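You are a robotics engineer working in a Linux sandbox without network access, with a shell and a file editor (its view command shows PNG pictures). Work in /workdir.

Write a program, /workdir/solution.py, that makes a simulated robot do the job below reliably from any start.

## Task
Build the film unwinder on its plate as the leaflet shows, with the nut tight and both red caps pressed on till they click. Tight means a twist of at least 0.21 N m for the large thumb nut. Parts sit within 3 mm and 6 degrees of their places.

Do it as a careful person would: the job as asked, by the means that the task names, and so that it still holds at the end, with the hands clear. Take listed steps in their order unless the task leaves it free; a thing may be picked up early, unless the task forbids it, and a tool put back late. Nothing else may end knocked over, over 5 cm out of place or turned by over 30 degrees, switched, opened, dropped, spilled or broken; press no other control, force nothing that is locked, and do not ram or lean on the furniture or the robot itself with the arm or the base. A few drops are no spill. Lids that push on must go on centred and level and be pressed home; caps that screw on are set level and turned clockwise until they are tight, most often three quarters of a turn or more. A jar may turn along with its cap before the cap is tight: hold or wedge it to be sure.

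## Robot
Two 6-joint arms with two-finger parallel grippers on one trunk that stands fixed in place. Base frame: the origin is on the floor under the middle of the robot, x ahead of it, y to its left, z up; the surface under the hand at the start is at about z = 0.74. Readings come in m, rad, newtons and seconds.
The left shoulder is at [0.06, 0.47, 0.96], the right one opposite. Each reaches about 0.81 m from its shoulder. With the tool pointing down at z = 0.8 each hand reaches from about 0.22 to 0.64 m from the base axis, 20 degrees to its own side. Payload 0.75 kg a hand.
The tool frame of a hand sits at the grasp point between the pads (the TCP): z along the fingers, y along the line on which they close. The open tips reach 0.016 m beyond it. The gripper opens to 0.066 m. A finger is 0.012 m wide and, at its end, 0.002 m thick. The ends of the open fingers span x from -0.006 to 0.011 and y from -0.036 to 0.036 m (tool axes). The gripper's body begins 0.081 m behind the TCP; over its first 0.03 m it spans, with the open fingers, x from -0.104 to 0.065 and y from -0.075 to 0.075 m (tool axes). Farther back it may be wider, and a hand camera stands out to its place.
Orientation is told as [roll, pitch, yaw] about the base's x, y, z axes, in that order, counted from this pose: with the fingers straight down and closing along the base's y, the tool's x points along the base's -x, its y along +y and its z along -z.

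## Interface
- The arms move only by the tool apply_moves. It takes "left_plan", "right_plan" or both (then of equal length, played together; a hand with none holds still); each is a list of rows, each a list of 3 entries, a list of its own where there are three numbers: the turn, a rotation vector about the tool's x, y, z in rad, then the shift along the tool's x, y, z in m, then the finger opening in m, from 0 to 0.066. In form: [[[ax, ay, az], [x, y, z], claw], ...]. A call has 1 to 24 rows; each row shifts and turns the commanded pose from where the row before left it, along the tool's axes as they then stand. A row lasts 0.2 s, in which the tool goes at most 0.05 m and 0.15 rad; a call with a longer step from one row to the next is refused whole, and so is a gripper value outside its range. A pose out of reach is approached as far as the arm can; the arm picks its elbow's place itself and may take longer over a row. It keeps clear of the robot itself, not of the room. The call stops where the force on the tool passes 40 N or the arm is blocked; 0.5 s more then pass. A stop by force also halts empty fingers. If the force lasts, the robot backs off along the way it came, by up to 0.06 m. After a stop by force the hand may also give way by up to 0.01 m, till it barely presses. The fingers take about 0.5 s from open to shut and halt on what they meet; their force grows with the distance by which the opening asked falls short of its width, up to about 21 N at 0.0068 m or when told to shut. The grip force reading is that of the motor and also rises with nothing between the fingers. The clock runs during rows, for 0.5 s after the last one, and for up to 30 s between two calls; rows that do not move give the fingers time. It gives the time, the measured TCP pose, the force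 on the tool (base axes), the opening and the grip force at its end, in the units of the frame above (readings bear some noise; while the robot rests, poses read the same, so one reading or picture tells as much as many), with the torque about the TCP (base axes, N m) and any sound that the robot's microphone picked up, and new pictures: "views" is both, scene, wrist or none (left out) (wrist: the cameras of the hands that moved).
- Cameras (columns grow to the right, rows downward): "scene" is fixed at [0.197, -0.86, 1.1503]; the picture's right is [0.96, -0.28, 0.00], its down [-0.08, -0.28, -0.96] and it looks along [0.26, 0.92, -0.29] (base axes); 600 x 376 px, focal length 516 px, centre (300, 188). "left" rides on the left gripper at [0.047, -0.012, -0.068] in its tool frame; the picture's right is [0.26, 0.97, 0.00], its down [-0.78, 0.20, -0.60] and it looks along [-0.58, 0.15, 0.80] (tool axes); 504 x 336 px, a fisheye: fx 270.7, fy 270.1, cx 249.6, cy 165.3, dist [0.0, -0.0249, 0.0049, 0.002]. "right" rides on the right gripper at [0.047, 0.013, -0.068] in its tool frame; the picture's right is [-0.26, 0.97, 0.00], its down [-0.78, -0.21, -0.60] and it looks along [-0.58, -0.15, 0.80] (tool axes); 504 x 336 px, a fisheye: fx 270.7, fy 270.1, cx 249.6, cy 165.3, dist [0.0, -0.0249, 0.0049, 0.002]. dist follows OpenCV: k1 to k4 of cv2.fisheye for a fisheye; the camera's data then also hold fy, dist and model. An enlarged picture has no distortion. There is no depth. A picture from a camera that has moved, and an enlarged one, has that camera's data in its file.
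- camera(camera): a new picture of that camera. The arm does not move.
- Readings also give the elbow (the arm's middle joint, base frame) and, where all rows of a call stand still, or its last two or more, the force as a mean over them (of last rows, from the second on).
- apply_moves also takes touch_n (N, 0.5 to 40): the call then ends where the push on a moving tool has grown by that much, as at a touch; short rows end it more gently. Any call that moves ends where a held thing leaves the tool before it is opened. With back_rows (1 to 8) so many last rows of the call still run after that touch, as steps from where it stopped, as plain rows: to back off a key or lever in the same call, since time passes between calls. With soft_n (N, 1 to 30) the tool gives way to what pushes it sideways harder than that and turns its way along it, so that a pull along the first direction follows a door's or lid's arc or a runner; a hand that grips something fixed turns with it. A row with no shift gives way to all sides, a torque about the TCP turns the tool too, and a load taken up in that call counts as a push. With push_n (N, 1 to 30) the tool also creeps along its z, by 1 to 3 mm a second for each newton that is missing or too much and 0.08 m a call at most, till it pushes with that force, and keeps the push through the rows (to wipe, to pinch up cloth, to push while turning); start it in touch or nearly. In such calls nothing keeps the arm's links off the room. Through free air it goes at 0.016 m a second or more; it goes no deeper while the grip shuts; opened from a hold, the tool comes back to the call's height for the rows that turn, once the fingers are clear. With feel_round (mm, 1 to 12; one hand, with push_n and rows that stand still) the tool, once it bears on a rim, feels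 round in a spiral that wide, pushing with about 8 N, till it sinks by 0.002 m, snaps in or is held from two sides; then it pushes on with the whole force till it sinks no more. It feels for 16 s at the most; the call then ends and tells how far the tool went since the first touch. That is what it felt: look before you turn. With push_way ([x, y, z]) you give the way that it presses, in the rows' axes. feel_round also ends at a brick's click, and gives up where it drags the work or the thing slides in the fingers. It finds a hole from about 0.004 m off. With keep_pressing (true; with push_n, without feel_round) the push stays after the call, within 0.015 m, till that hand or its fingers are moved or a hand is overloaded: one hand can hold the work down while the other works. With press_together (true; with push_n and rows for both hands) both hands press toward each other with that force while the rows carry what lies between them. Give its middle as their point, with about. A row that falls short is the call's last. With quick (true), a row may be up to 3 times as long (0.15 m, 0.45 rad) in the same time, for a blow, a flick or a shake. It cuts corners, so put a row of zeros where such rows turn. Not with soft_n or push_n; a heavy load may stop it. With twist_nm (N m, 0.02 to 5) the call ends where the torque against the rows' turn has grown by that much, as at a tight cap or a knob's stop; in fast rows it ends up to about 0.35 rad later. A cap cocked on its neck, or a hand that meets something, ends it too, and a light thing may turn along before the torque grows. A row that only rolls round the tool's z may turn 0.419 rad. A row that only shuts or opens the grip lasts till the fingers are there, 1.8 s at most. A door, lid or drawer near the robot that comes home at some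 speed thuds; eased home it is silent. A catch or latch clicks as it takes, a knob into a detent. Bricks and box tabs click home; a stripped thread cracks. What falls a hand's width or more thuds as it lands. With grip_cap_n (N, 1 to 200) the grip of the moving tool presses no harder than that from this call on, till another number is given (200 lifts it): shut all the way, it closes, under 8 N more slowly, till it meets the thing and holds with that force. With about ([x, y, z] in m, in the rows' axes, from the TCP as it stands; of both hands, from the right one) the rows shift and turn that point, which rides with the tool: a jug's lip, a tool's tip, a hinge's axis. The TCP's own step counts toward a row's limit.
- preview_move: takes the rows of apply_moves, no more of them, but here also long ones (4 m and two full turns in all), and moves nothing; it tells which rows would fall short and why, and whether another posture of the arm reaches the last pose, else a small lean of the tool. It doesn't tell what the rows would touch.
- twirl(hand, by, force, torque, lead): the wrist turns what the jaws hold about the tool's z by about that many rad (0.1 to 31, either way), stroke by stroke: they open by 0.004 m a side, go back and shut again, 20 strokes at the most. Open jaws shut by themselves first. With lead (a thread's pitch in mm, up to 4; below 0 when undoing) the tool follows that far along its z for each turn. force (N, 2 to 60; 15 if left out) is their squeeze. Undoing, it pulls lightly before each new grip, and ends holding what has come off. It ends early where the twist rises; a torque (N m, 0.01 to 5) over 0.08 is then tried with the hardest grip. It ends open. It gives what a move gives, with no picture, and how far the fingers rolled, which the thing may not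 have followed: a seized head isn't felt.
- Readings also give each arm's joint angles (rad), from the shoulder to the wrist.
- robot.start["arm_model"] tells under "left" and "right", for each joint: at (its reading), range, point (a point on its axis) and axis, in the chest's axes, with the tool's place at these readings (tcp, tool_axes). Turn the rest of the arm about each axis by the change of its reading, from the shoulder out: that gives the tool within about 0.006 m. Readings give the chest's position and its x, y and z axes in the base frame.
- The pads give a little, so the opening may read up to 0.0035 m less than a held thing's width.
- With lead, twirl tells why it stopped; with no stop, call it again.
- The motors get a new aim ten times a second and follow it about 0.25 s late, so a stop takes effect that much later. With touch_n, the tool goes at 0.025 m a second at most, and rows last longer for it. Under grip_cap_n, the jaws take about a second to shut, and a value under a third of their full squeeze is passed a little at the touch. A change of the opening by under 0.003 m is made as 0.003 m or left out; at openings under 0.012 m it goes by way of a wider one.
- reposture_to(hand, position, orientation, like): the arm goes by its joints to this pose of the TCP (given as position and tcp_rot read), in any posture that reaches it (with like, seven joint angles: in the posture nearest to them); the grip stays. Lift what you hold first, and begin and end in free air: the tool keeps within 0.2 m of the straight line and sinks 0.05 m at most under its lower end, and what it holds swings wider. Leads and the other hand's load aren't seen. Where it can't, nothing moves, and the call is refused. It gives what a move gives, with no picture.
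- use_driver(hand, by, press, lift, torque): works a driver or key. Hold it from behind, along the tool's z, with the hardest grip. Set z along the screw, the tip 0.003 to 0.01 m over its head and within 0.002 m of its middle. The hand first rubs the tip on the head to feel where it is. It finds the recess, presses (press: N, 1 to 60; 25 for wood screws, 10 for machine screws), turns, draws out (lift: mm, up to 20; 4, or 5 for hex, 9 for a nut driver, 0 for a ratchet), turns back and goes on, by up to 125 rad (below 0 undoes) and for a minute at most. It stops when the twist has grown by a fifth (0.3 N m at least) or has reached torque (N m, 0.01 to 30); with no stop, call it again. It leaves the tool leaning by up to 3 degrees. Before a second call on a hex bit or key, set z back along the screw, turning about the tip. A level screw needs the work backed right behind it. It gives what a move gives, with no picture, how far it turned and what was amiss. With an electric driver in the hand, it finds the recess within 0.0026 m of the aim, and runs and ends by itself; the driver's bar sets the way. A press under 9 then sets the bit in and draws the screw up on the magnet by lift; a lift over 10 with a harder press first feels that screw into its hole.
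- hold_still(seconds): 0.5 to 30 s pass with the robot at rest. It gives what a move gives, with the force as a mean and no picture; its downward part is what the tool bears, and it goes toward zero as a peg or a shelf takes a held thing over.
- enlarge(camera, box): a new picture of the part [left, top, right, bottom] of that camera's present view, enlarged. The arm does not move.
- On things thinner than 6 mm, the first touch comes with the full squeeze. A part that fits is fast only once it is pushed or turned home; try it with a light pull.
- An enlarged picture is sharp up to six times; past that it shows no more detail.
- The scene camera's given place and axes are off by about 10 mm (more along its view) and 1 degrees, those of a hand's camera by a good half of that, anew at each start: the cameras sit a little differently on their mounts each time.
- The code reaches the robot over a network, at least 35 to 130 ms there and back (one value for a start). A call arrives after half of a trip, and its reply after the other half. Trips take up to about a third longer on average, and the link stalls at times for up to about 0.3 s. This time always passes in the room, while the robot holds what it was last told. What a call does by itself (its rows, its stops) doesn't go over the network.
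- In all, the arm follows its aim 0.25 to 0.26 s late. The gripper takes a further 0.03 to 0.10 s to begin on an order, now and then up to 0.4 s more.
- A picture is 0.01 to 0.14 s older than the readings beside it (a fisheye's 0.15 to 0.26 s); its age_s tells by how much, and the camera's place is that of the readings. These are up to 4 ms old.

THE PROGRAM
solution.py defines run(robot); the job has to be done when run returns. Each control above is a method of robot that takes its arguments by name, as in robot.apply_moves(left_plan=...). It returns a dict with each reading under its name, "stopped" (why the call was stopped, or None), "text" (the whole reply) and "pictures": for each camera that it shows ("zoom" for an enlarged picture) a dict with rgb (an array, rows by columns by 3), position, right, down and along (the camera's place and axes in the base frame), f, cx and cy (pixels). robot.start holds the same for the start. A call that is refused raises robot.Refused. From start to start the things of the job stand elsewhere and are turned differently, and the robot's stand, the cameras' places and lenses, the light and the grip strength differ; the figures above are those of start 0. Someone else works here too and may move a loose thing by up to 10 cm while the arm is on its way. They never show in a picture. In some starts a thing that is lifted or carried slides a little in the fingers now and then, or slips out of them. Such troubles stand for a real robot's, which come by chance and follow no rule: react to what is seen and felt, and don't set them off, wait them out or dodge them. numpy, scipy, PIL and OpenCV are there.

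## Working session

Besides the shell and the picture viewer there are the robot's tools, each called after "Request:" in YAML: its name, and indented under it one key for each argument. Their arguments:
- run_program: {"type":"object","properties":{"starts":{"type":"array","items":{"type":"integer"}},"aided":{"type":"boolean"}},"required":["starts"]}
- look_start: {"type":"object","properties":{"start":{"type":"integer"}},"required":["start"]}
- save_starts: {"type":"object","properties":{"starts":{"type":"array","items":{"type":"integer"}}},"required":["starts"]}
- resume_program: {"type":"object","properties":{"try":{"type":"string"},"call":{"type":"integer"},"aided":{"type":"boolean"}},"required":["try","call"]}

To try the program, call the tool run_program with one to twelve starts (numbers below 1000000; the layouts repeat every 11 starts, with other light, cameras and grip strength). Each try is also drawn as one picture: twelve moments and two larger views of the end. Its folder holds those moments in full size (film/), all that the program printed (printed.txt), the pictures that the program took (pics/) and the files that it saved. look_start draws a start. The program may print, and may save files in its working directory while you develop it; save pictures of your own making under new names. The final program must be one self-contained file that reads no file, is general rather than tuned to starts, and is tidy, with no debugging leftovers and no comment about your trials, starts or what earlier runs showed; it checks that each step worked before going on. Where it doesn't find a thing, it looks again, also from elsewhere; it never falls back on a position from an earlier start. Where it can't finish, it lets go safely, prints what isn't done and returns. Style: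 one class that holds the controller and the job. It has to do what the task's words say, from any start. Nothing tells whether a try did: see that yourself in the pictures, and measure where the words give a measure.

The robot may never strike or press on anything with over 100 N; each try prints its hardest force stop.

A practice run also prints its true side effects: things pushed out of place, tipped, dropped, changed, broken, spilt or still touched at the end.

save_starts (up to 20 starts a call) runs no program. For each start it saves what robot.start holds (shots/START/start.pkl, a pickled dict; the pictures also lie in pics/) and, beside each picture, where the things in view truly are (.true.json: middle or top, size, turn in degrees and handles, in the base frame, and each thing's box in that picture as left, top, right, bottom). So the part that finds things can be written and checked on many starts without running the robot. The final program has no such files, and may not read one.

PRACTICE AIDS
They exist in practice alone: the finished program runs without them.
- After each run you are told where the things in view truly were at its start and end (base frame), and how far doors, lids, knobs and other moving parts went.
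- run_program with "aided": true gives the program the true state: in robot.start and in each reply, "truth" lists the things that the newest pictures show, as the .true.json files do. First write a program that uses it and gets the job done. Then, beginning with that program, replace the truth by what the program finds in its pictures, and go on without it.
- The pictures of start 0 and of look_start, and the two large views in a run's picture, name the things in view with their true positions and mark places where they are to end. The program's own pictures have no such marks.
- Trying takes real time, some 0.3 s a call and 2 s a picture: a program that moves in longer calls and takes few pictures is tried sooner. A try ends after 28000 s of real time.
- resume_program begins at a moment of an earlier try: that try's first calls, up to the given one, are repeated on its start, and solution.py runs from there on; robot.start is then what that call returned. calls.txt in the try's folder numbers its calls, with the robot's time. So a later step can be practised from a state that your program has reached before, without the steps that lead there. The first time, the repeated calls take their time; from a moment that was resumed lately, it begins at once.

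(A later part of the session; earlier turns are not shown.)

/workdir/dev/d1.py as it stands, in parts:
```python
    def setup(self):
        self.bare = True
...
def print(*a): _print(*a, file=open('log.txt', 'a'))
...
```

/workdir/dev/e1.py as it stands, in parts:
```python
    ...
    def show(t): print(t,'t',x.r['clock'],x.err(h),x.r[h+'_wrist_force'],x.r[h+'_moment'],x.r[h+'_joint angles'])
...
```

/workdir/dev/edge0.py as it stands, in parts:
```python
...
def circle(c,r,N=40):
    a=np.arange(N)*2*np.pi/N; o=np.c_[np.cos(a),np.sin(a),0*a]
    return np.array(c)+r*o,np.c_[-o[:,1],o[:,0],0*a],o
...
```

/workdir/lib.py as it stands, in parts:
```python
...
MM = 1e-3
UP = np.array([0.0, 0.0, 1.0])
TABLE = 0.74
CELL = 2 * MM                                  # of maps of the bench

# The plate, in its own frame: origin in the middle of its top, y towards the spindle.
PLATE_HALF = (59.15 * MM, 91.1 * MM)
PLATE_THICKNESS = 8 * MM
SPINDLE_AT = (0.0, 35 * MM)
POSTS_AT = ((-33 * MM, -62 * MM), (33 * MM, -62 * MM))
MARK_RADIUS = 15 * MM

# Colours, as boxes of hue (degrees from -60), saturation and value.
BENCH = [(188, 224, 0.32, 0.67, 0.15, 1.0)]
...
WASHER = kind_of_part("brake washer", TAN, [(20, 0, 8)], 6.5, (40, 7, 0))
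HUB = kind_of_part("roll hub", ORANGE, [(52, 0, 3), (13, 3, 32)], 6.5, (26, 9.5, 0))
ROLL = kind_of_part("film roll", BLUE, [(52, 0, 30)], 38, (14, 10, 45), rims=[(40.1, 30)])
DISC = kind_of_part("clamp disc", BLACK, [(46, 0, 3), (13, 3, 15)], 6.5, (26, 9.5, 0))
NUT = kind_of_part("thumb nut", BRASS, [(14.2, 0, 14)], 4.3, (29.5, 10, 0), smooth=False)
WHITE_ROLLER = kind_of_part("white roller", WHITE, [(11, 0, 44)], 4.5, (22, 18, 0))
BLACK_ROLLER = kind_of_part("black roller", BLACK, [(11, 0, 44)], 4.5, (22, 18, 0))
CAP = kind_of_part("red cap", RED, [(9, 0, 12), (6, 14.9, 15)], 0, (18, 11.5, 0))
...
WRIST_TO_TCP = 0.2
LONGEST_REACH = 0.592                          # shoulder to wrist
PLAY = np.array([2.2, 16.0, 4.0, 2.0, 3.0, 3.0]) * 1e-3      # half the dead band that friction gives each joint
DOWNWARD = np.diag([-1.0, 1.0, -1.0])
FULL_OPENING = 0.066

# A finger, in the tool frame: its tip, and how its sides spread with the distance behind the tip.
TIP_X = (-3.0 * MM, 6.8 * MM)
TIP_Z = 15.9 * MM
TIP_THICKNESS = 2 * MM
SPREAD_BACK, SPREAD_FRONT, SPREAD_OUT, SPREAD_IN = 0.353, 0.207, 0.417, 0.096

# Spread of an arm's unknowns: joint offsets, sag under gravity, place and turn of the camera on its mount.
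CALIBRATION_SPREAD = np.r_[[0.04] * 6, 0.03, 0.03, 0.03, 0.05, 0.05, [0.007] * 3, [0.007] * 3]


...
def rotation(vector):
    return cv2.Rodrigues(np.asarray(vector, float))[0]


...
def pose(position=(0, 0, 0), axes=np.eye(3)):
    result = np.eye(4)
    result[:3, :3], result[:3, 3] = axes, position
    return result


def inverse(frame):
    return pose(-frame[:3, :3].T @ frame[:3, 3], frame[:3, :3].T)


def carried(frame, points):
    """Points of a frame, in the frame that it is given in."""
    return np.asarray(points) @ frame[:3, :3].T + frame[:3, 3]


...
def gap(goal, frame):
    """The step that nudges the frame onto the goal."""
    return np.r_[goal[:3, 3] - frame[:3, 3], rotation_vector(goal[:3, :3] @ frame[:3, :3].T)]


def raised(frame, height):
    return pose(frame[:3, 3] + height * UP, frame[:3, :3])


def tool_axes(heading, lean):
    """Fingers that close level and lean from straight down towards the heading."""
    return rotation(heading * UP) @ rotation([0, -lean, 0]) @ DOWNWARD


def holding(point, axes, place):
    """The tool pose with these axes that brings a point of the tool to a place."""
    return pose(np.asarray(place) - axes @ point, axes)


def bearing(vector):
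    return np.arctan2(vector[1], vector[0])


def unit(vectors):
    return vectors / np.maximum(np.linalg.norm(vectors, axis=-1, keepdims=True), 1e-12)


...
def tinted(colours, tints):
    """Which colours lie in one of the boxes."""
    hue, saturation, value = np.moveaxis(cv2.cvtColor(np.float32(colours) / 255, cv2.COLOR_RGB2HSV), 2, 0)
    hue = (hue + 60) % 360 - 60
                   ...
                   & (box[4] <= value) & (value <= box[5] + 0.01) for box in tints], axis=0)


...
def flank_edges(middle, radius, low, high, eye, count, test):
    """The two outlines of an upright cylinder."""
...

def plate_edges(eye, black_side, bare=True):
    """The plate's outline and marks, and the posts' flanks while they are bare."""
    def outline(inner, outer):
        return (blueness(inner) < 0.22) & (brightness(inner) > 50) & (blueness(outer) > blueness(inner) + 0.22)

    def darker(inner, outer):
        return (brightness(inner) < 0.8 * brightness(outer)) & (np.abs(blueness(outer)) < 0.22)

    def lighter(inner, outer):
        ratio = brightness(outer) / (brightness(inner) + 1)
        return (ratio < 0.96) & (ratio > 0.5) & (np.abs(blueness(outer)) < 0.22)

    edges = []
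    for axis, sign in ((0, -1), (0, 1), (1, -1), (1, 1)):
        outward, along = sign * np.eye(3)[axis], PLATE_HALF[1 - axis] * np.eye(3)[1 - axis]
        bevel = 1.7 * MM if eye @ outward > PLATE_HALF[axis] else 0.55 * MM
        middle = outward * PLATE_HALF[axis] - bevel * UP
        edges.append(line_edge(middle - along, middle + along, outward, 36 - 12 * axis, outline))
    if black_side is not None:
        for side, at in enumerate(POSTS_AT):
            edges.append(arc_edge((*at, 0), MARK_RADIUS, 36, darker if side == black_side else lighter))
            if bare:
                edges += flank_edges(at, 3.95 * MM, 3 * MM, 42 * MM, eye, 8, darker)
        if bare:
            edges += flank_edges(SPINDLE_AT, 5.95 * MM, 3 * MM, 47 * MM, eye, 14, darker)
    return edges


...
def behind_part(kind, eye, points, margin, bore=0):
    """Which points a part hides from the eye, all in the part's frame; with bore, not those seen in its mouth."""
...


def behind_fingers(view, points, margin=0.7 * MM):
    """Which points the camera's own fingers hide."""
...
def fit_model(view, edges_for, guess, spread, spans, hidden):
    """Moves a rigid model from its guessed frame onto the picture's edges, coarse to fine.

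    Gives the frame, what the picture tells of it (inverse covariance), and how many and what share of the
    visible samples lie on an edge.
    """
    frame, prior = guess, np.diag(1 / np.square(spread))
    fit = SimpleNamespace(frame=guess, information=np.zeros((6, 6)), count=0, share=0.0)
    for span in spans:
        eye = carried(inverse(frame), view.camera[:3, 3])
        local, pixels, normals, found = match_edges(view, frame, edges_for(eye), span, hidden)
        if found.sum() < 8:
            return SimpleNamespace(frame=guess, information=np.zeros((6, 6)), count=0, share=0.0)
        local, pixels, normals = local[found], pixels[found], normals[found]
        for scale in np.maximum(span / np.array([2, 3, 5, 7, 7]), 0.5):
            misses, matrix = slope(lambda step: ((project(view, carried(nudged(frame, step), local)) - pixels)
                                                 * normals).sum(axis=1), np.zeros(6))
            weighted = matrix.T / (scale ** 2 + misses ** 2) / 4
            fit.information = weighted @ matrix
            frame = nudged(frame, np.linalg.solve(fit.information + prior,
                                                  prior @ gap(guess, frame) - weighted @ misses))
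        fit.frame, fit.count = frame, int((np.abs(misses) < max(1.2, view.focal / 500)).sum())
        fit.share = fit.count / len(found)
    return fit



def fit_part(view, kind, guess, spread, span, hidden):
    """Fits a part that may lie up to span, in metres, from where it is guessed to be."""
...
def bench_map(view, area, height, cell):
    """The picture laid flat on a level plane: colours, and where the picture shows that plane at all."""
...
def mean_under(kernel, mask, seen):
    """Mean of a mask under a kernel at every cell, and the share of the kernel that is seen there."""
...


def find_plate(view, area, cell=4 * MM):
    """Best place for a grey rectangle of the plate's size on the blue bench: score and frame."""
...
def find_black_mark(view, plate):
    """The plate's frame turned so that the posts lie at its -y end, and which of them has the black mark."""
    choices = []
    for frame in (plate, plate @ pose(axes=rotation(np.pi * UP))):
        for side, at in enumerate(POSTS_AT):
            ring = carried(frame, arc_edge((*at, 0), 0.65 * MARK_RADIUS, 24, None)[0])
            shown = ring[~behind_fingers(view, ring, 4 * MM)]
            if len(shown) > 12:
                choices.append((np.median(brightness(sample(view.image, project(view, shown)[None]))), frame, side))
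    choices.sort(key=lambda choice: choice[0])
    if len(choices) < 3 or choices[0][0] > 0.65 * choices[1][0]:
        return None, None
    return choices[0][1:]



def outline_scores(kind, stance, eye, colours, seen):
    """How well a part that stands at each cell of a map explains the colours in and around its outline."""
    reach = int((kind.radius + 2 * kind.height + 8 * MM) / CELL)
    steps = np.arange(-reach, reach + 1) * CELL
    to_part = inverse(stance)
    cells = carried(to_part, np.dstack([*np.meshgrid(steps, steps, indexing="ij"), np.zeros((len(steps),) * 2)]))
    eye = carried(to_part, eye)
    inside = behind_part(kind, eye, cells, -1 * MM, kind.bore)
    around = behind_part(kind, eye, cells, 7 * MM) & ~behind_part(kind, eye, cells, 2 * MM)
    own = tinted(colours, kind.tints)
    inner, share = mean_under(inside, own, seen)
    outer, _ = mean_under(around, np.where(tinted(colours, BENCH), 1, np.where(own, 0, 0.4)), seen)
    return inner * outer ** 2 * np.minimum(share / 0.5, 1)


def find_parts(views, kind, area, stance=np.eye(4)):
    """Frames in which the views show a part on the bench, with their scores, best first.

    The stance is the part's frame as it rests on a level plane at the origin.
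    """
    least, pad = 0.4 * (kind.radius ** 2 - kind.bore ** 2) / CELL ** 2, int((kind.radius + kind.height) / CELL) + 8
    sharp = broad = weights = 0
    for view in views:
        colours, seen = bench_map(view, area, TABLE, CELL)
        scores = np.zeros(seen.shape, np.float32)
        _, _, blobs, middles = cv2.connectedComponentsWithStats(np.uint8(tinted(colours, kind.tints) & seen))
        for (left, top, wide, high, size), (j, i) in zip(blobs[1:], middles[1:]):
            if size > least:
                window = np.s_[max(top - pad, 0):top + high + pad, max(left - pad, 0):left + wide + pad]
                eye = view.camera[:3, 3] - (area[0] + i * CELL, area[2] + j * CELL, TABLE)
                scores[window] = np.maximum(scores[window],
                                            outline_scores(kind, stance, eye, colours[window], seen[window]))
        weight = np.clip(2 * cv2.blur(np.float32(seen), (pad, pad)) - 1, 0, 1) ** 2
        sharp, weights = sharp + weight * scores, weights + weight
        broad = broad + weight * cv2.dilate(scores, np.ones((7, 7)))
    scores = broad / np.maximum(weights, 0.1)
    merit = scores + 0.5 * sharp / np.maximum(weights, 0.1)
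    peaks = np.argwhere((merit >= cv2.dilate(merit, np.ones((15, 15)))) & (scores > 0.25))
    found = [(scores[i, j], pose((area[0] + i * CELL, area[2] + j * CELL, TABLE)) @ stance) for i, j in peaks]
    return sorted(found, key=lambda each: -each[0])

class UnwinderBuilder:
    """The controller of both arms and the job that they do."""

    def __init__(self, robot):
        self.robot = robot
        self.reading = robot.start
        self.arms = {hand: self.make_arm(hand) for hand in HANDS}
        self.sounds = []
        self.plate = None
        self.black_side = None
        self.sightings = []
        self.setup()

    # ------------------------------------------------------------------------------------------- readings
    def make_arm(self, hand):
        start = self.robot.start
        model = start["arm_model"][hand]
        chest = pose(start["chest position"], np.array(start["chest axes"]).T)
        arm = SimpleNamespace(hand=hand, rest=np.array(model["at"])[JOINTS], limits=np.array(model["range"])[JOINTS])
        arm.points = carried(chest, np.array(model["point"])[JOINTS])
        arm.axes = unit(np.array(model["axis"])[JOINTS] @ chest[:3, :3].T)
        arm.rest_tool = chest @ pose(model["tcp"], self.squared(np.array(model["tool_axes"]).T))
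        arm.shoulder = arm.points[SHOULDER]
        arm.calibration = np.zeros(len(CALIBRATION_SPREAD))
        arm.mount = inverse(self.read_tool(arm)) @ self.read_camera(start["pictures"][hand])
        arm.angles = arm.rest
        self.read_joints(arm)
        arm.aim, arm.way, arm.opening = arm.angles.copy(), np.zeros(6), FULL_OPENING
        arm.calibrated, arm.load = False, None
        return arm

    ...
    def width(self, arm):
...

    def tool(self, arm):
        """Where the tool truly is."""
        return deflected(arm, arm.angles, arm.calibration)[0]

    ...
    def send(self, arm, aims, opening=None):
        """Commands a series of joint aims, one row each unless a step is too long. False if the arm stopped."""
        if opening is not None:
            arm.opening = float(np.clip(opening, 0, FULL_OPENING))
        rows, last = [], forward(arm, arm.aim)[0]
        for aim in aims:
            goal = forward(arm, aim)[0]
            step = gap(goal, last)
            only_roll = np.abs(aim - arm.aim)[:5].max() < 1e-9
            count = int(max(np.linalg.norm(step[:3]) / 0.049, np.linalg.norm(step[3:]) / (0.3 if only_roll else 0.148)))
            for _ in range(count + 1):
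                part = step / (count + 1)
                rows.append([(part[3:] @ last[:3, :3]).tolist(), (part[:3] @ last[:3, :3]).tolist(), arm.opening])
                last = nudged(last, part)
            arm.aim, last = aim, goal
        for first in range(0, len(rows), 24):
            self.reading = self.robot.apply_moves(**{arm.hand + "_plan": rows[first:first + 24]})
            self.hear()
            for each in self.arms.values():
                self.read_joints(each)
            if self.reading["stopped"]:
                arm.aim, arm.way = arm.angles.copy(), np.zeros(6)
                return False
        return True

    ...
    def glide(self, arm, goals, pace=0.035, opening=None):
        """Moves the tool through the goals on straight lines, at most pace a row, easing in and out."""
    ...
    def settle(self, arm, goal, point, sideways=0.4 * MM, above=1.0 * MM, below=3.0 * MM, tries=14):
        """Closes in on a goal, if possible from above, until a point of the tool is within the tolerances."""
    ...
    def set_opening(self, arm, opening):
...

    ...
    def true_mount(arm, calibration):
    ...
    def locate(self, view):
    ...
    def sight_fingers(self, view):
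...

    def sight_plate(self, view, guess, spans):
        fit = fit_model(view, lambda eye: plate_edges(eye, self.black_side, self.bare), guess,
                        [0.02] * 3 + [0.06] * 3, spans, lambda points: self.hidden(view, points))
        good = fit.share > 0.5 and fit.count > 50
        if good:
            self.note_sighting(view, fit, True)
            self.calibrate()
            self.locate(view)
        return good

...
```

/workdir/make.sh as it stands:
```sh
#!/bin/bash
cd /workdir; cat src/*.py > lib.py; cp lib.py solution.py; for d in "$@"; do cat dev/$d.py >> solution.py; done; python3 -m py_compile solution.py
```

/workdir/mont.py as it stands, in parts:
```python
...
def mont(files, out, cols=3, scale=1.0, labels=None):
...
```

```bash
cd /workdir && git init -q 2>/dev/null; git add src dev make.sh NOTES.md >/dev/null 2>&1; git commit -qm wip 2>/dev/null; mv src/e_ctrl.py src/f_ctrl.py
python3 - <<'E'
import re
p='src/a_head.py'; s=open(p).read()
s=s.replace('''CELL = 2 * MM                                  # of maps of the bench
''','''CELL = 2 * MM                                  # of maps of the bench
BENCH_AREA = (0.1, 0.8, -0.56, 0.46)           # x from, x to, y from, y to
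PLATFORM_EDGE, PLATFORM_TOP = 0.174, 0.84      # of the robot's own stand
CARRY_HEIGHT = TABLE + 0.092                   # of a carried part's foot
''')
s=s.replace('''MARK_RADIUS = 15 * MM
''','''MARK_RADIUS = 15 * MM
SPINDLE_TOP, POST_TOP = 65 * MM, 54 * MM
''')
s=s.replace('''LONGEST_REACH = 0.592                          # shoulder to wrist
PLAY = np.array([2.2, 16.0, 4.0,''','''UPPER_ARM, FOREARM = 0.306, 0.3
LONGEST_REACH = 0.594                          # shoulder to wrist
LEANS = np.arange(-0.3, 0.76, 0.075)
HEADINGS = np.arange(-2.4, 2.41, 0.15)
PLAY = np.array([2.2, 16.0, 5.0,''')
s=s.replace('''
# Spread of an arm's unknowns''','''# Boxes in the tool frame, each as x from, x to, y to either side, z from, z to: rail, camera and bracket.
HAND_BOXES = np.array([(-40, 25, 75, -111, -81), (40, 65, 33, -105, -68), (-120, -65, 30, -150, -100)]) * MM

# Spread of an arm's unknowns''')
open(p,'w').write(s)

p='src/c_edges.py'; s=open(p).read()
s=s.replace('''def plate_edges(eye, black_side, bare=True):
    """The plate's outline and marks, and the posts' flanks while they are bare."""''','''def plate_edges(eye, black_side):
    """The plate's outline and, once it is known which way round it lies, its marks and the posts' flanks."""''')
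s=s.replace('''            if bare:
                edges += flank_edges(at, 3.95 * MM, 3 * MM, 42 * MM, eye, 8, darker)
        if bare:
            edges += flank_edges(SPINDLE_AT, 5.95 * MM, 3 * MM, 47 * MM, eye, 14, darker)
''','''            edges += flank_edges(at, 3.95 * MM, 3 * MM, 42 * MM, eye, 8, darker)
        edges += flank_edges(SPINDLE_AT, 5.95 * MM, 3 * MM, 47 * MM, eye, 14, darker)
''')
s=s.replace("    return fit\n\n\n\n","    return fit\n\n\n")
open(p,'w').write(s+"\n" if not s.endswith("\n\n") else s)

p='src/d_maps.py'; s=open(p).read()
s=s.replace("choices[0][1:]\n\n\n\n","choices[0][1:]\n\n\n")
s=s.replace('''    outer, _ = mean_under(around, np.where(tinted(colours, BENCH), 1, np.where(own, 0, 0.4)), seen)
    return inner * outer ** 2 * np.minimum(share / 0.5, 1)''','''    outer, ring = mean_under(around, np.where(tinted(colours, BENCH), 1, np.where(own, 0, 0.4)), seen)
    return inner * outer ** 2 * np.minimum(np.minimum(share, ring) / 0.5, 1)''')
s=s.replace("scores = broad / np.maximum(weights, 0.1)\n    merit = scores + 0.5 * sharp / np.maximum(weights, 0.1)","scores = broad / np.maximum(weights, 0.3)\n    merit = scores + 0.5 * sharp / np.maximum(weights, 0.3)")
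open(p,'w').write(s+"\n")
E
cat > src/e_plan.py <<'E'

# ------------------------------------------------------------------------------------------ choosing grips

def cell_of(points):
    """Row and column in a map of the bench."""
    size = np.ceil(np.diff(BENCH_AREA)[::2] / CELL - 1e-6).astype(int)
    cells = np.clip(np.rint((np.asarray(points)[..., :2] - BENCH_AREA[::2]) / CELL).astype(int), 0, size - 1)
    return cells[..., 0], cells[..., 1]


def disc_of(radius):
    return cv2.getStructuringElement(cv2.MORPH_ELLIPSE, (2 * round(radius / CELL) + 1,) * 2)


def add_cylinder(heights, middle, radius, top):
    row, column = cell_of(middle)
    outline = cv2.circle(np.zeros(heights.shape, np.uint8), (int(column), int(row)), round(radius / CELL), 1, -1)
    heights[outline > 0] = np.maximum(heights[outline > 0], top)


def clutter_heights(views, known):
    """Guessed heights of what stands on the bench besides the known things: the broader, the taller."""
    bare = shown = False
    for view in views:
        colours, seen = bench_map(view, BENCH_AREA, TABLE, CELL)
        bare, shown = bare | seen & tinted(colours, BENCH), shown | seen
    taken = np.uint8(shown & ~bare & ~known)
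    taken[:cell_of((PLATFORM_EDGE + 0.07, 0))[0]] = 0
    inside = cv2.distanceTransform(taken, cv2.DIST_L2, 3) * CELL
    broad = cv2.dilate(inside, disc_of(14 * MM))
    return np.float32(TABLE + taken * np.where(broad > 12 * MM, 0.05 + 1.5 * np.minimum(inside, 0.15), 0.012))


def finger_gap(kind):
    """The opening with which the fingers go down around a part."""
    return kind.width + 16 * MM


def hand_points(opening):
    """Points on the underside of the hand, in the tool frame."""
    points = [(x, side * y, TIP_Z - back) for side in (-1, 1) for back in np.array([0, 10, 25, 45, 70, 95]) * MM
              for x in (TIP_X[0] - SPREAD_BACK * back, TIP_X[1] + SPREAD_FRONT * back)
              for y in (opening / 2, opening / 2 + TIP_THICKNESS + SPREAD_OUT * back)]
    for first, last, half, low, high in HAND_BOXES:
        ys = np.linspace(-half, half, int(half / (6 * MM)) + 1)
        points += [(x, y, high) for x in np.linspace(first, last, 4) for y in ys] + [(last, y, low) for y in ys]
    return np.array(points)


def grip_pose(kind, lean, side):
    """The tool's pose in the frame of a part that it grips, heading along that frame's x."""
    axes = tool_axes(0, lean)
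    pad = np.array([np.mean(TIP_X) + 4 * MM * np.sin(lean), 0, TIP_Z])
    lowest = min(axes[2, 0] * (x - pad[0]) for x in TIP_X)
    return holding(pad, axes, (0, side * kind.offset, kind.height - kind.depth - lowest))


def turned_to(place, heading):
    return pose(place, rotation(heading * UP))


def posture_costs(arm, tools):
    """How awkward tool poses are: near the end of the arm's reach, or with the wrist straight or twisted."""
    fingers = tools[:, :3, 2]
    wrist = tools[:, :3, 3] - WRIST_TO_TCP * fingers - arm.shoulder
    reach, azimuth = np.linalg.norm(wrist, axis=1), bearing(wrist.T)
    fold = np.arccos(np.clip((reach ** 2 + FOREARM ** 2 - UPPER_ARM ** 2) / (2 * reach * FOREARM), -1, 1))
    dip = fold - np.arcsin(wrist[:, 2] / reach)
    bend = -np.sin(dip) * (fingers[:, 0] * np.cos(azimuth) + fingers[:, 1] * np.sin(azimuth)) - np.cos(dip) * fingers[:, 2]
    twist = np.abs((bearing(tools[:, :3, 1].T) - np.pi / 2 - azimuth + np.pi) % (2 * np.pi) - np.pi)
    cost = 0.4 * twist + np.maximum(reach - LONGEST_REACH + 0.025, 0) * 40 + np.maximum(0.55 - bend, 0) * 4
    return np.where((reach < LONGEST_REACH) & (reach > 0.25) & (bend > 0.3) & (twist < 2.0), cost, np.inf)


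def grip_costs(arms, kind, place, rise, heights):
    """The cost of each heading for each way to hold a part at a place, from which it has to rise that far.

    The ways are keyed by hand, lean and the side on which the fingers take an off-centre grip.
    """
    near, wide = (cv2.dilate(heights, disc_of(margin)) for margin in (4 * MM, 12 * MM))
    frames = np.array([turned_to(place, heading) for heading in HEADINGS])
    hand, costs = hand_points(finger_gap(kind)), {}
    for lean in LEANS:
        for side in (-1, 1) if kind.offset else (0,):
            tools = frames @ grip_pose(kind, lean, side)
            points = np.einsum("hij,pj->hpi", tools[:, :3, :3], hand) + tools[:, None, :3, 3]
            crowding = sum(weight * np.maximum(level[cell_of(points)] + margin - points[..., 2], 0).max(axis=1)
                           for level, margin, weight in ((near, 0, 1500), (wide, 6 * MM, 60)))
            for arm in arms:
                posture = np.maximum(posture_costs(arm, tools), posture_costs(arm, tools + (pose(rise * UP) - np.eye(4))))
                costs[arm.hand, lean, side] = crowding + posture + abs(lean - 0.05)
    return costs


def best_transfer(taking, leaving):
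    """The cheapest way to hold a part at both ends of a transfer, with its cost and both headings."""
    way = min(taking, key=lambda each: taking[each].min() + leaving[each].min())
    return SimpleNamespace(hand=way[0], lean=way[1], side=way[2], cost=taking[way].min() + leaving[way].min(),
                           taking=HEADINGS[taking[way].argmin()], leaving=HEADINGS[leaving[way].argmin()],
                           headings=HEADINGS[leaving[way] < leaving[way].min() + 2])

E
cat > src/g_job.py <<'E'

    # ----------------------------------------------------------------------------------------------- survey

    def look_at(self, arm, place, radius):
        """A close picture of a place."""
        local = carried(inverse(self.tool(arm) @ self.true_mount(arm, arm.calibration)), place)
        middle = FISHEYE_CENTRE + FISHEYE_FOCAL * np.arctan2(np.hypot(*local[:2]), local[2]) * unit(local[:2])
        half = min(FISHEYE_FOCAL * np.arctan2(radius, np.linalg.norm(local)), 200)
        middle = np.clip(middle, 30, 2 * FISHEYE_CENTRE - 30)
        room = np.minimum(np.minimum(middle, 2 * FISHEYE_CENTRE - middle), half)
        return self.look(arm, np.r_[middle - room, middle + room])

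    def hidden(self, view, points, but=None):
        """Which points the fingers, or parts other than the given one, hide in a view."""
        hidden = behind_fingers(view, points)
        for part in self.parts:
            if part is not but and part.frame is not None:
                to_part = inverse(view.tool @ part.held if part is view.arm.load else part.frame)
                hidden |= behind_part(part.kind, carried(to_part, view.camera[:3, 3]), carried(to_part, points), 1.5 * MM)
        return hidden

    def rise(self, arm, height):
        """Straight up, unless the tool is that high already."""
        tool = self.tool(arm)
        if tool[2, 3] < height - 5 * MM:
            self.glide(arm, [raised(tool, height - tool[2, 3])])

    def park(self, arm):
        if not arm.parked:
            self.rise(arm, 0.93)
            self.glide(arm, [pose((0.27, 0.35 * arm.side, 1.0), tool_axes(-0.4 * arm.side, 0))], 0.045)
            arm.parked = True

    def engage(self, arm):
        """Clears the bench for one arm."""
        for other in self.arms.values():
            if other is not arm:
                self.park(other)
        arm.parked = False

    def overview(self, shift):
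        """Pictures of the whole bench from both hands."""
        views = []
        for arm in sorted(self.arms.values(), key=lambda each: each.parked):
            self.rise(arm, 0.93)
            for x, lean in ((0.3, 0.0), (0.44, 0.1)):
                place = (x + shift[0], 0.15 * arm.side - 0.05 + shift[1], 1.04)
                self.glide(arm, [pose(place, tool_axes(-0.1 * arm.side, lean))], 0.045, FULL_OPENING)
                views.append(self.look(arm, (70, 0, 430, 200)))
            arm.parked = False
        return views

    def locate_plate(self, views):
        """Finds the plate's outline in the overview, and from close by which way round it lies."""
        for view in views:
            self.sight_fingers(view)
        score, guess, view = max((find_plate(self.locate(view), BENCH_AREA) + (view,) for view in views),
                                 key=lambda each: each[0])
        if score < 0.5:
            return False
        guess = self.fit_plate(view, guess, (16, 8, 4)).frame
        for arm in sorted(self.arms.values(), key=lambda each: np.linalg.norm(guess[:3, 3] - each.shoulder)):
            view = self.view_plate(arm, guess, *PLATE_VIEWS[0])
            frame, side = find_black_mark(view, self.fit_plate(view, guess, (40, 20, 10, 5, 3)).frame)
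            if frame is not None:
                self.black_side = side
                self.plate = turned_to(np.r_[frame[:2, 3], TABLE + PLATE_THICKNESS], bearing(frame[:3, 0]))
                if self.sight_plate(view, frame, (8, 4, 3)):
                    return True
                self.plate = self.black_side = None
        return False

    def view_plate(self, arm, plate, turn, lean, height, opening):
        self.engage(arm)
        axes = tool_axes(bearing(plate[:3, 3] - arm.shoulder) + turn, lean)
        sight = unit(axes @ (-0.22, 0, 1))
        goal = holding(arm.mount[:3, 3], axes, plate[:3, 3] + sight * (height + 0.06 - plate[2, 3]) / sight[2])
        self.glide(arm, [raised(goal, height - goal[2, 3])], opening=opening)
        view = self.look(arm, (85, 0, 415, 240))
        self.sight_fingers(view)
        return view

    def calibrate_arm(self, arm):
        views = []
        for posture in PLATE_VIEWS + PLATE_VIEWS:
            view = self.view_plate(arm, self.plate, *posture)
            if self.sight_plate(view, self.plate, (40, 20, 10, 5, 3)):
                views.append(view)
            if len(views) == len(PLATE_VIEWS):
                return views
        raise Unfinished(f"the {arm.hand} arm could not be calibrated on the plate")

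    def take_stock(self, views):
        """Finds the loose parts in the views, and maps what else stands on the bench."""
        views = [self.locate(view) for view in views]
        loose = [part for part in self.parts if not part.fitted]
        found = []
        for part in loose:
            part.frame = None
            if all(kind is not part.kind for _, _, kind in found):
                found += [(score, frame, part.kind) for score, frame in find_parts(views, part.kind, BENCH_AREA)]
        for score, frame, kind in sorted(found, key=lambda each: -each[0] - 4 * each[2].radius):
            place = frame[:3, 3]
            wanting = [part for part in loose if part.kind is kind and part.frame is None]
            taken = [(part.frame[:3, 3], max(part.kind.radius, kind.radius)) for part in self.parts if part.frame is not None]
            taken += [(at, 15 * MM) for each, at in self.mistaken if each is kind]
            if (wanting and place[0] > PLATFORM_EDGE and not self.on_plate(place)
                    and all(np.linalg.norm((place - at)[:2]) > radius for at, radius in taken)):
                wanting[0].frame = frame
        self.clutter = np.full(bench_map(views[0], BENCH_AREA, TABLE, CELL)[1].shape, TABLE, np.float32)
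        known = cv2.dilate(self.heights(), disc_of(10 * MM)) > TABLE + MM
        self.clutter = clutter_heights(views, known)

    def on_plate(self, place):
        return (np.abs(carried(inverse(self.plate), place)[:2]) < PLATE_HALF).all()

    def heights(self, but=None, post=None):
        """A map of how high things stand, without one part and the post that it goes on."""
        heights = self.clutter.copy()
        heights[:cell_of((PLATFORM_EDGE - 4 * MM, 0))[0]] = PLATFORM_TOP
        corners = carried(self.plate, np.array([(-1, -1, 0), (1, -1, 0), (1, 1, 0), (-1, 1, 0)]) * (*PLATE_HALF, 0))
        cv2.fillConvexPoly(heights, np.int32(cell_of(corners)[::-1]).T.copy(), float(self.plate[2, 3]))
        for at, top in [(SPINDLE_AT, SPINDLE_TOP)] + [(at, POST_TOP) for at in POSTS_AT]:
            if at != post:
                add_cylinder(heights, carried(self.plate, (*at, 0)), 5 * MM, self.plate[2, 3] + top)
        for part in self.parts:
            if part is not but and part.frame is not None and not (part.fitted and part.post == post):
                for radius, _, top in part.kind.solid:
                    add_cylinder(heights, part.frame[:3, 3], radius, part.frame[2, 3] + top)
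        return heights

    def survey(self):
        """Finds the plate and the parts, and calibrates both arms."""
        for shift in SURVEY_SHIFTS:
            views = self.overview(shift)
            if self.locate_plate(views):
                break
        else:
            raise Unfinished("the plate was not found")
        for arm in sorted(self.arms.values(), key=lambda each: each.parked):
            views += self.calibrate_arm(arm)
        black, white = POSTS_AT[self.black_side], POSTS_AT[1 - self.black_side]
        steps = [(WASHER, SPINDLE_AT, 0), (HUB, SPINDLE_AT, 8), (ROLL, SPINDLE_AT, 11), (DISC, SPINDLE_AT, 41),
                 (NUT, SPINDLE_AT, 56), (WHITE_ROLLER, white, 0), (BLACK_ROLLER, black, 0),
                 (CAP, white, 45), (CAP, black, 45)]
        self.parts = [SimpleNamespace(kind=kind, post=post, level=level * MM, frame=None, held=None, fitted=False)
                      for kind, post, level in steps]
        self.take_stock(views)

    # --------------------------------------------------------------------------------------------- handling

    def seat(self, part):
        return carried(self.plate, (*part.post, part.level))

    def plan(self, part):
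        """How to take a part to its seat or, if no one grip reaches both, to a free place on the way."""
        def costs(place, post=None):
            top = self.plate[2, 3] + SPINDLE_TOP + 8 * MM if post else CARRY_HEIGHT
            return grip_costs(self.arms.values(), part.kind, place, max(top - place[2], 0), self.heights(part, post))

        taking, leaving = costs(part.frame[:3, 3]), costs(self.seat(part), part.post)
        if part.kind is NUT:
            leaving = {way: np.max([np.roll(row, shift) for shift in range(-3, 4)], axis=0) for way, row in leaving.items()}
        best = best_transfer(taking, leaving)
        best.stop = None
        if best.cost > RELAY_COST:
            room = cv2.distanceTransform(np.uint8(self.heights(part) < TABLE + MM), cv2.DIST_L2, 5) * CELL
            stops = np.array([(x, y, TABLE) for x in np.arange(0.29, 0.5, 0.02) for y in np.arange(-0.3, 0.21, 0.02)])
            stops = stops[room[cell_of(stops)] > part.kind.radius + 15 * MM]
            for stop in stops[::len(stops) // 30 + 1]:
                between = costs(stop)
                first = best_transfer(taking, between)
                first.cost, first.stop = first.cost + best_transfer(between, leaving).cost + RELAY_COST / 2, stop
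                best = min(best, first, key=lambda each: each.cost)
        return best

    def lower(self, arm, goal, point, step, slack=0.0):
        """Lowers the tool onto the goal, steering a point of it on the way. False if it meets something first.

        Sideways misses within the slack are left alone: there a post does the guiding.
        """
        free, easy = [], arm.aim
        for _ in range(60):
            miss = self.miss(arm, goal, point)
            if miss[2] > -0.5 * MM:
                return True
            off = np.linalg.norm(miss[:2])
            down = min(step, -miss[2], max(-0.5 * miss[2], 2 * MM))
            self.correct(arm, np.r_[0.6 * miss[:2] * max(1 - slack / off, 0), -down, 0.6 * miss[3:]], point)
            push = self.force(arm)[2]
            sunk = self.miss(arm, goal, point)[2] - miss[2]
            if sunk > 0.5 * down:
                free.append(push)
                easy = arm.aim
            elif push > (np.median(free) if free else FRICTION_PUSH) + TOUCH:
                self.send(arm, [easy])
                return False
        return False

    def measure(self, arm, part):
        """Finds a loose part in a close picture, to a fraction of a millimetre."""
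        kind = part.kind
        view = self.look_at(arm, carried(part.frame, (0, 0, kind.height / 2)), kind.radius + kind.height / 2 + 25 * MM)
        x, y = part.frame[:2, 3]
        found = find_parts([view], kind, (x - 0.09, x + 0.09, y - 0.09, y + 0.09))
        guesses = [part.frame] + [frame for _, frame in found if np.linalg.norm(frame[:2, 3] - (x, y)) < 0.03]
        fit = max((fit_part(view, kind, guess, [0.01, 0.01, 0.003, 0.015, 0.015, 0.001], 10 * MM,
                            lambda points: behind_fingers(view, points)) for guess in guesses), key=lambda each: each.count)
        if fit.share > 0.65 and fit.count > 40:
            part.frame = pose(fit.frame[:3, 3])
        return fit.share > 0.65 and fit.count > 40

    def pick(self, arm, part, plan):
        """Grips a part and lifts it. False if it isn't where it was thought to be, or isn't held."""
        kind, grip = part.kind, grip_pose(part.kind, plan.lean, plan.side)
        pad, over = (0, 0, TIP_Z), kind.depth + 22 * MM

        def goal():
            return turned_to(part.frame[:3, 3], plan.taking) @ grip

        self.engage(arm)
        self.rise(arm, TRAVEL_HEIGHT)
        self.glide(arm, [raised(goal(), TRAVEL_HEIGHT - goal()[2, 3])], 0.045, finger_gap(kind))
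        self.glide(arm, [raised(goal(), over + 8 * MM)])
        self.settle(arm, raised(goal(), over), pad, 3 * MM, 4 * MM, 4 * MM)
        if not self.measure(arm, part):
            self.mistaken.append((kind, part.frame[:3, 3]))
            part.frame = None
            return False
        self.settle(arm, raised(goal(), over - 8 * MM), pad, 1.5 * MM, 3 * MM, 8 * MM)
        self.lower(arm, goal(), pad, 6 * MM)
        if self.miss(arm, goal(), pad)[2] < -3 * MM:
            return False
        self.settle(arm, goal(), pad, 1.0 * MM, 3 * MM, 3 * MM, 4)
        self.set_opening(arm, kind.width - SQUEEZE)
        arm.load, part.held = part, inverse(self.tool(arm)) @ turned_to(part.frame[:3, 3], plan.taking)
        part.held[1, 3] += (inverse(grip)[1, 3] - part.held[1, 3])
        if self.holds(arm):
            self.rise(arm, self.tool(arm)[2, 3] + CARRY_HEIGHT - TABLE)
        return self.holds(arm)

    def holds(self, arm):
        return abs(self.width(arm) + 1.5 * MM - arm.load.kind.width) < 3 * MM

    def gauge(self, arm):
        """Measures how the part sits between the fingers."""
        part, kind = arm.load, arm.load.kind
        view = self.look_at(arm, carried(self.tool(arm) @ part.held, (0, 0, kind.height / 2)),
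                            kind.radius + kind.height / 2 + 12 * MM)
        fit = fit_part(view, kind, view.tool @ part.held, [0.002] * 3 + [0.04, 0.04, 0.001], 4 * MM,
                       lambda points: behind_fingers(view, points))
        if fit.share > 0.6:
            part.held = inverse(view.tool) @ fit.frame
        return fit.share > 0.6

    def carrying(self, arm, place, heading):
        """The tool pose that stands the held part upright at a place."""
        return turned_to(place, heading) @ inverse(arm.load.held)

    def carry(self, arm, place, heading):
        foot = arm.load.held[:3, 3]
        self.glide(arm, [self.carrying(arm, np.r_[place[:2], max(CARRY_HEIGHT, place[2])], heading)])
        self.settle(arm, self.carrying(arm, place, heading), foot, 2 * MM, 3 * MM, 3 * MM)

    def release(self, arm):
        part = arm.load
        part.frame = self.tool(arm) @ part.held
        self.set_opening(arm, part.kind.width + 12 * MM)
        arm.load = None
        tool = self.tool(arm)
        self.glide(arm, [raised(tool, 8 * MM), raised(tool, 30 * MM)], 0.01)

    def thread_on(self, arm, part, heading):
        """Lowers the held part over its post. True once it rests on its seat."""
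        top = SPINDLE_TOP if part.post == SPINDLE_AT else POST_TOP

        def over(level):
            return self.carrying(arm, carried(self.plate, (*part.post, level)), heading)

        self.carry(arm, carried(self.plate, (*part.post, top + 10 * MM)), heading)
        self.sight_plate(self.look_at(arm, self.plate[:3, 3], 0.13), self.plate, (8, 4, 3))
        if not self.holds(arm) or not self.gauge(arm):
            return False
        foot = part.held[:3, 3]
        self.settle(arm, over(top + 5 * MM), foot, 1.0 * MM, 2 * MM, 4 * MM)
        self.lower(arm, over(max(top - 20 * MM, part.level - 4 * MM)), foot, 2.5 * MM, 0.2 * MM)
        self.lower(arm, over(part.level - 4 * MM), foot, 5 * MM, 1.0 * MM)
        return self.miss(arm, over(part.level), foot)[2] > -2.5 * MM
E
python3 - <<'E'
p='/workdir/src/f_ctrl.py'; s=open(p).read()
s=s.replace('''
class UnwinderBuilder:''','''
class Unfinished(Exception):
    """A step of the job can't be done."""


class UnwinderBuilder:''')
s=s.replace('''        self.setup()
''','''        self.parts, self.mistaken, self.clutter = [], [], None
''')
s=s.replace("arm.calibrated, arm.load = False, None","arm.side, arm.parked, arm.load = np.sign(arm.shoulder[1]), False, None")
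s=s.replace('''    def tool(self, arm):''','''    def force(self, arm):
        return np.array(self.reading[arm.hand + "_wrist_force"])

    def tool(self, arm):''')
s=s.replace('''            if self.reading["stopped"]:''','''            if self.reading["stopped"] or any("out of reach" in key for key in self.reading):''')
s=s.replace('''    def sight_plate(self, view, guess, spans):
        fit = fit_model(view, lambda eye: plate_edges(eye, self.black_side, self.bare), guess,
                        [0.02] * 3 + [0.06] * 3, spans, lambda points: self.hidden(view, points))
''','''    def fit_plate(self, view, guess, spans):
        return fit_model(view, lambda eye: plate_edges(eye, self.black_side), guess,
                         [0.02] * 3 + [0.06] * 3, spans, lambda points: self.hidden(view, points))

    def sight_plate(self, view, guess, spans):
        fit = self.fit_plate(view, guess, spans)
''')
open(p,'w').write(s+"\n" if not s.endswith("\n") else s)
p='/workdir/src/a_head.py'; s=open(p).read()
s=s.replace('''FULL_OPENING = 0.066
''','''FULL_OPENING = 0.066
SQUEEZE = 9 * MM                               # by how much the opening asked falls short of a part's width
TRAVEL_HEIGHT = 0.87
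FRICTION_PUSH, TOUCH = 3.0, 5.0                # newtons: read while going down freely, and beyond that at a touch
RELAY_COST = 8.0
FISHEYE_FOCAL, FISHEYE_CENTRE = 270.0, np.array([252.0, 168.0])
SURVEY_SHIFTS = ((0, 0), (0.04, 0.07), (-0.03, -0.07))
# Postures over the plate: turn of the heading, lean, height and opening.
PLATE_VIEWS = [(0, 0, 0.95, 0.066), (0.5, 0.3, 0.9, 0.05), (0, 0.5, 0.88, 0.04), (-0.5, 0.15, 0.92, 0.066),
               (0, 0.2, 0.87, 0.055)]
''')
open(p,'w').write(s)
E
cat > dev/log.py <<'E'

import pickle, time, traceback
np.set_printoptions(linewidth=220, suppress=True, precision=1)
OUT = open('log.txt', 'w')
def P(*a): print(*a, file=OUT, flush=True)
NCALL = [0]; KEYS = set(); VIEWS = []
class Counted:
    def __init__(s, r): s.r = r; s.start = r.start; KEYS.update(r.start)
    def __getattr__(s, n):
        f = getattr(s.r, n)
        def g(**k):
            NCALL[0] += 1
            out = f(**k)
            new = [x for x in out if x not in KEYS]
            if new or out.get('stopped'): P('   !!', NCALL[0], n, {x: out[x] for x in new}, out.get('stopped'))
            return out
        return g
def traced(name, show=None):
    f = getattr(UnwinderBuilder, name)
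    def g(self, *a, **k):
        n0 = NCALL[0]; r = f(self, *a, **k)
        P(f'[{n0}-{NCALL[0]} t={self.reading["clock"]:.0f}] {name}', r if isinstance(r, (bool, np.bool_, float, str)) else '', show(self, r, *a, **k) if show else '')
        return r
    setattr(UnwinderBuilder, name, g)
_correct = UnwinderBuilder.correct
def correct(self, arm, miss, point, *a, **k):
    p0 = carried(self.tool(arm), point); r = _correct(self, arm, miss, point, *a, **k); p = carried(self.tool(arm), point)
    P('      c', NCALL[0], 'ask', miss[:3] * 1e3, 'got', (p - p0) * 1e3, 'at', carried(inverse(self.plate), p) * 1e3, 'F', self.force(arm), 'lead', (arm.aim - arm.angles) * 1e3, 'w %.1f' % (self.width(arm) * 1e3))
    return r
UnwinderBuilder.correct = correct
_look = UnwinderBuilder.look
def look(self, arm, box):
    v = _look(self, arm, box); v.call = NCALL[0]; VIEWS.append(v); return v
UnwinderBuilder.look = look
_fit_part = fit_part
def fit_part(view, kind, guess, *a, **k):
    f = _fit_part(view, kind, guess, *a, **k); view.fit = (kind.name, guess, f.frame)
    P('    fit', kind.name, 'share %.2f n %d' % (f.share, f.count), 'moved', gap(f.frame, guess) * 1e3, 'tilt', f.frame[:2, 2] * 1e3); return f
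_fit_plate = UnwinderBuilder.fit_plate
def fit_plate(self, view, guess, spans):
    f = _fit_plate(self, view, guess, spans); P('    plate', view.arm.hand, 'share %.2f n %d' % (f.share, f.count), 'moved', gap(f.frame, guess) * 1e3); return f
UnwinderBuilder.fit_plate = fit_plate
traced('settle', lambda s, r, arm, goal, point, *a, **k: s.miss(arm, goal, point) * 1e3)
traced('lower', lambda s, r, arm, goal, point, *a, **k: s.miss(arm, goal, point) * 1e3)
traced('plan', lambda s, r, part: (part.kind.name, {k: (np.round(v, 2) if isinstance(v, float) else v) for k, v in vars(r).items() if k != 'headings'}))
traced('take_stock', lambda s, r, *a: [(p.kind.name, None if p.frame is None else np.round(p.frame[:3, 3] * 1e3).tolist()) for p in s.parts])
traced('pick', lambda s, r, arm, *a: 'width %.1f' % (s.width(arm) * 1e3))
for n in ('thread_on', 'release', 'gauge', 'measure', 'survey'): traced(n)
def save(b, name='state'):
    r, rd = b.robot, b.reading; b.robot = b.reading = None
    pickle.dump(b, open(f'{name}.pkl', 'wb')) if False else pickle.dump(vars(b), open(f'{name}.pkl', 'wb'))
    b.robot, b.reading = r, rd
def dump():
    for v in VIEWS: v.image = np.uint8(v.image + .5)
    pickle.dump(VIEWS, open('views.pkl', 'wb'))
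E
cat > dev/j1.py <<'E'
def run(robot):
    b = UnwinderBuilder(Counted(robot))
    try:
        b.survey(); save(b, 'survey')
        for part in b.parts[:4]:
            plan = b.plan(part); arm = b.arms[plan.hand]
            if plan.stop is not None:
                if not b.pick(arm, part, plan): return
                b.carry(arm, plan.stop + .012 * UP, plan.leaving); b.gauge(arm); b.lower(arm, b.carrying(arm, plan.stop - .004 * UP, plan.leaving), part.held[:3, 3], .004); b.release(arm)
                part.frame = pose(plan.stop)
                plan = b.plan(part); arm = b.arms[plan.hand]
            if not b.pick(arm, part, plan): return
            if not b.thread_on(arm, part, plan.leaving): return
            b.release(arm); part.fitted = True
            b.measure(arm, part); P('on plate', carried(inverse(b.plate), part.frame[:3, 3]) * 1e3)
            save(b, f'after{NCALL[0]}')
    except Exception: P(traceback.format_exc())
    finally: dump()
E
./make.sh log j1 && cat > dev/t_plan.py <<'E'
import sys; sys.path.insert(0,'/workdir')
import pickle, numpy as np, cv2, glob, time
from lib import *
from mont import mont
np.set_printoptions(linewidth=200,suppress=True,precision=2)
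K={'brake washer':WASHER,'roll hub':HUB,'guard film roll':ROLL,'clamp disc':DISC,'large thumb nut':NUT,'white guide roller':WHITE_ROLLER,'black guide roller':BLACK_ROLLER,'red end cap':CAP}
ims=[]
for f in sorted(glob.glob('runs/00[89]_*/views.pkl')):
  views,plate,s,truth=pickle.load(open(f,'rb'))
  if plate is None: continue
  vs=[v for v in views if v.tag in('survey','cal')]
  for v in vs: v.image=np.float32(v.image)
  b=UnwinderBuilder.__new__(UnwinderBuilder); b.arms={v.arm.hand:v.arm for v in vs}; b.plate=plate; b.mistaken=[]
  black,white=POSTS_AT
  steps = [(WASHER, SPINDLE_AT, 0), (HUB, SPINDLE_AT, 8), (ROLL, SPINDLE_AT, 11), (DISC, SPINDLE_AT, 41),(NUT, SPINDLE_AT, 56), (WHITE_ROLLER, white, 0), (BLACK_ROLLER, black, 0),(CAP, white, 45), (CAP, black, 45)]
  b.parts = [SimpleNamespace(kind=kind, post=post, level=level * MM, frame=None, held=None, fitted=False) for kind, post, level in steps]
  t=time.time(); b.take_stock(vs); print(f,round(time.time()-t,1))
  ims.append(cv2.applyColorMap(np.uint8(np.clip((b.heights()-TABLE)*2500,0,255))[::-1,::-1],cv2.COLORMAP_TURBO)[...,::-1].copy())
  for p in b.parts:
    T=[np.array(t['centre'][:2]) for t in truth if K.get(t['name']) is p.kind]
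    e=None if p.frame is None else min(np.linalg.norm(p.frame[:2,3]-x) for x in T)
    if e is None or e>.02: print('  MISSED',p.kind.name,e); p.frame=pose((*T[0],TABLE))
    t=time.time(); pl=b.plan(p); o=f'{pl.hand[0]} lean {pl.lean:.2f} side {pl.side} h {pl.taking:.2f} {pl.leaving:.2f} cost {pl.cost:.1f}'
    if pl.stop is not None:
        p.frame=pose(pl.stop); q=b.plan(p); o+=f' via {pl.stop[:2]} {q.hand[0]} lean {q.lean:.2f} h {q.taking:.2f} {q.leaving:.2f} cost {q.cost:.1f} {q.stop}'
    if pl.stop is not None or pl.cost>4.5 or p.kind is NUT: print('  ',p.kind.name,T[0],o,round(time.time()-t,1), pl.headings[[0,-1]] if p.kind is NUT else '')
    p.fitted=True; p.frame=pose(b.seat(p))
mont(ims,'v/a.png',3,1)
E
python3 dev/t_plan.py
```

```text
runs/008_start0/views.pkl 7.7
  MISSED clamp disc 0.024083189157584617
   thumb nut [ 0.37 -0.1 ] r lean 0.15 side 0 h 0.90 0.75 cost 0.5 0.0 [-0.6   1.95]
runs/008_start3/views.pkl 8.1
   thumb nut [ 0.59 -0.17] r lean 0.30 side 0 h 0.30 0.75 cost 0.9 0.0 [0.15 1.35]
   red cap [0.55 0.15] l lean 0.15 side 0 h -0.60 -1.05 cost 4.7 via [0.33 0.  ] r lean 0.08 h 1.05 0.60 cost 0.2 None 0.7 
runs/009_start13/views.pkl 6.4
   thumb nut [ 0.51 -0.27] r lean 0.15 side 0 h 0.45 0.75 cost 0.5 0.0 [-0.45  1.95]
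runs/009_start15/views.pkl 6.9
   thumb nut [ 0.6  -0.22] r lean 0.23 side 0 h 0.30 0.75 cost 0.7 0.0 [-0.75  1.95]
runs/009_start16/views.pkl 6.5
   thumb nut [ 0.58 -0.06] r lean 0.45 side 0 h 0.60 0.75 cost 2.6 0.0 [-0.3  1.8]
runs/009_start17/views.pkl 6.0
   thumb nut [ 0.65 -0.24] r lean 0.38 side 0 h 0.30 0.60 cost 1.4 0.0 [-0.3   1.65]
runs/009_start18/views.pkl 5.6
   thumb nut [0.62 0.11] l lean 0.60 side 0 h -1.20 -0.30 cost 4.1 0.0 [-1.5 -0. ]
runs/009_start19/views.pkl 6.8
   thumb nut [ 0.61 -0.18] r lean 0.30 side 0 h 0.30 0.75 cost 1.2 0.0 [-0.3  1.8]
   red cap [0.6  0.06] l lean 0.60 side 0 h -0.60 -0.75 cost 6.0 via [ 0.39 -0.12] r lean 0.08 h 0.75 0.60 cost 0.3 None 0.7 
runs/009_start20/views.pkl 6.3
   thumb nut [0.52 0.16] l lean 0.68 side 0 h -1.80 -0.75 cost 2.3 0.0 [-1.05 -0.6 ]
runs/009_start21/views.pkl 6.2
   thumb nut [0.47 0.02] r lean 0.38 side 0 h 0.60 0.75 cost 1.6 0.0 [0.15 1.35]
  MISSED white roller 0.3753411781299781
```

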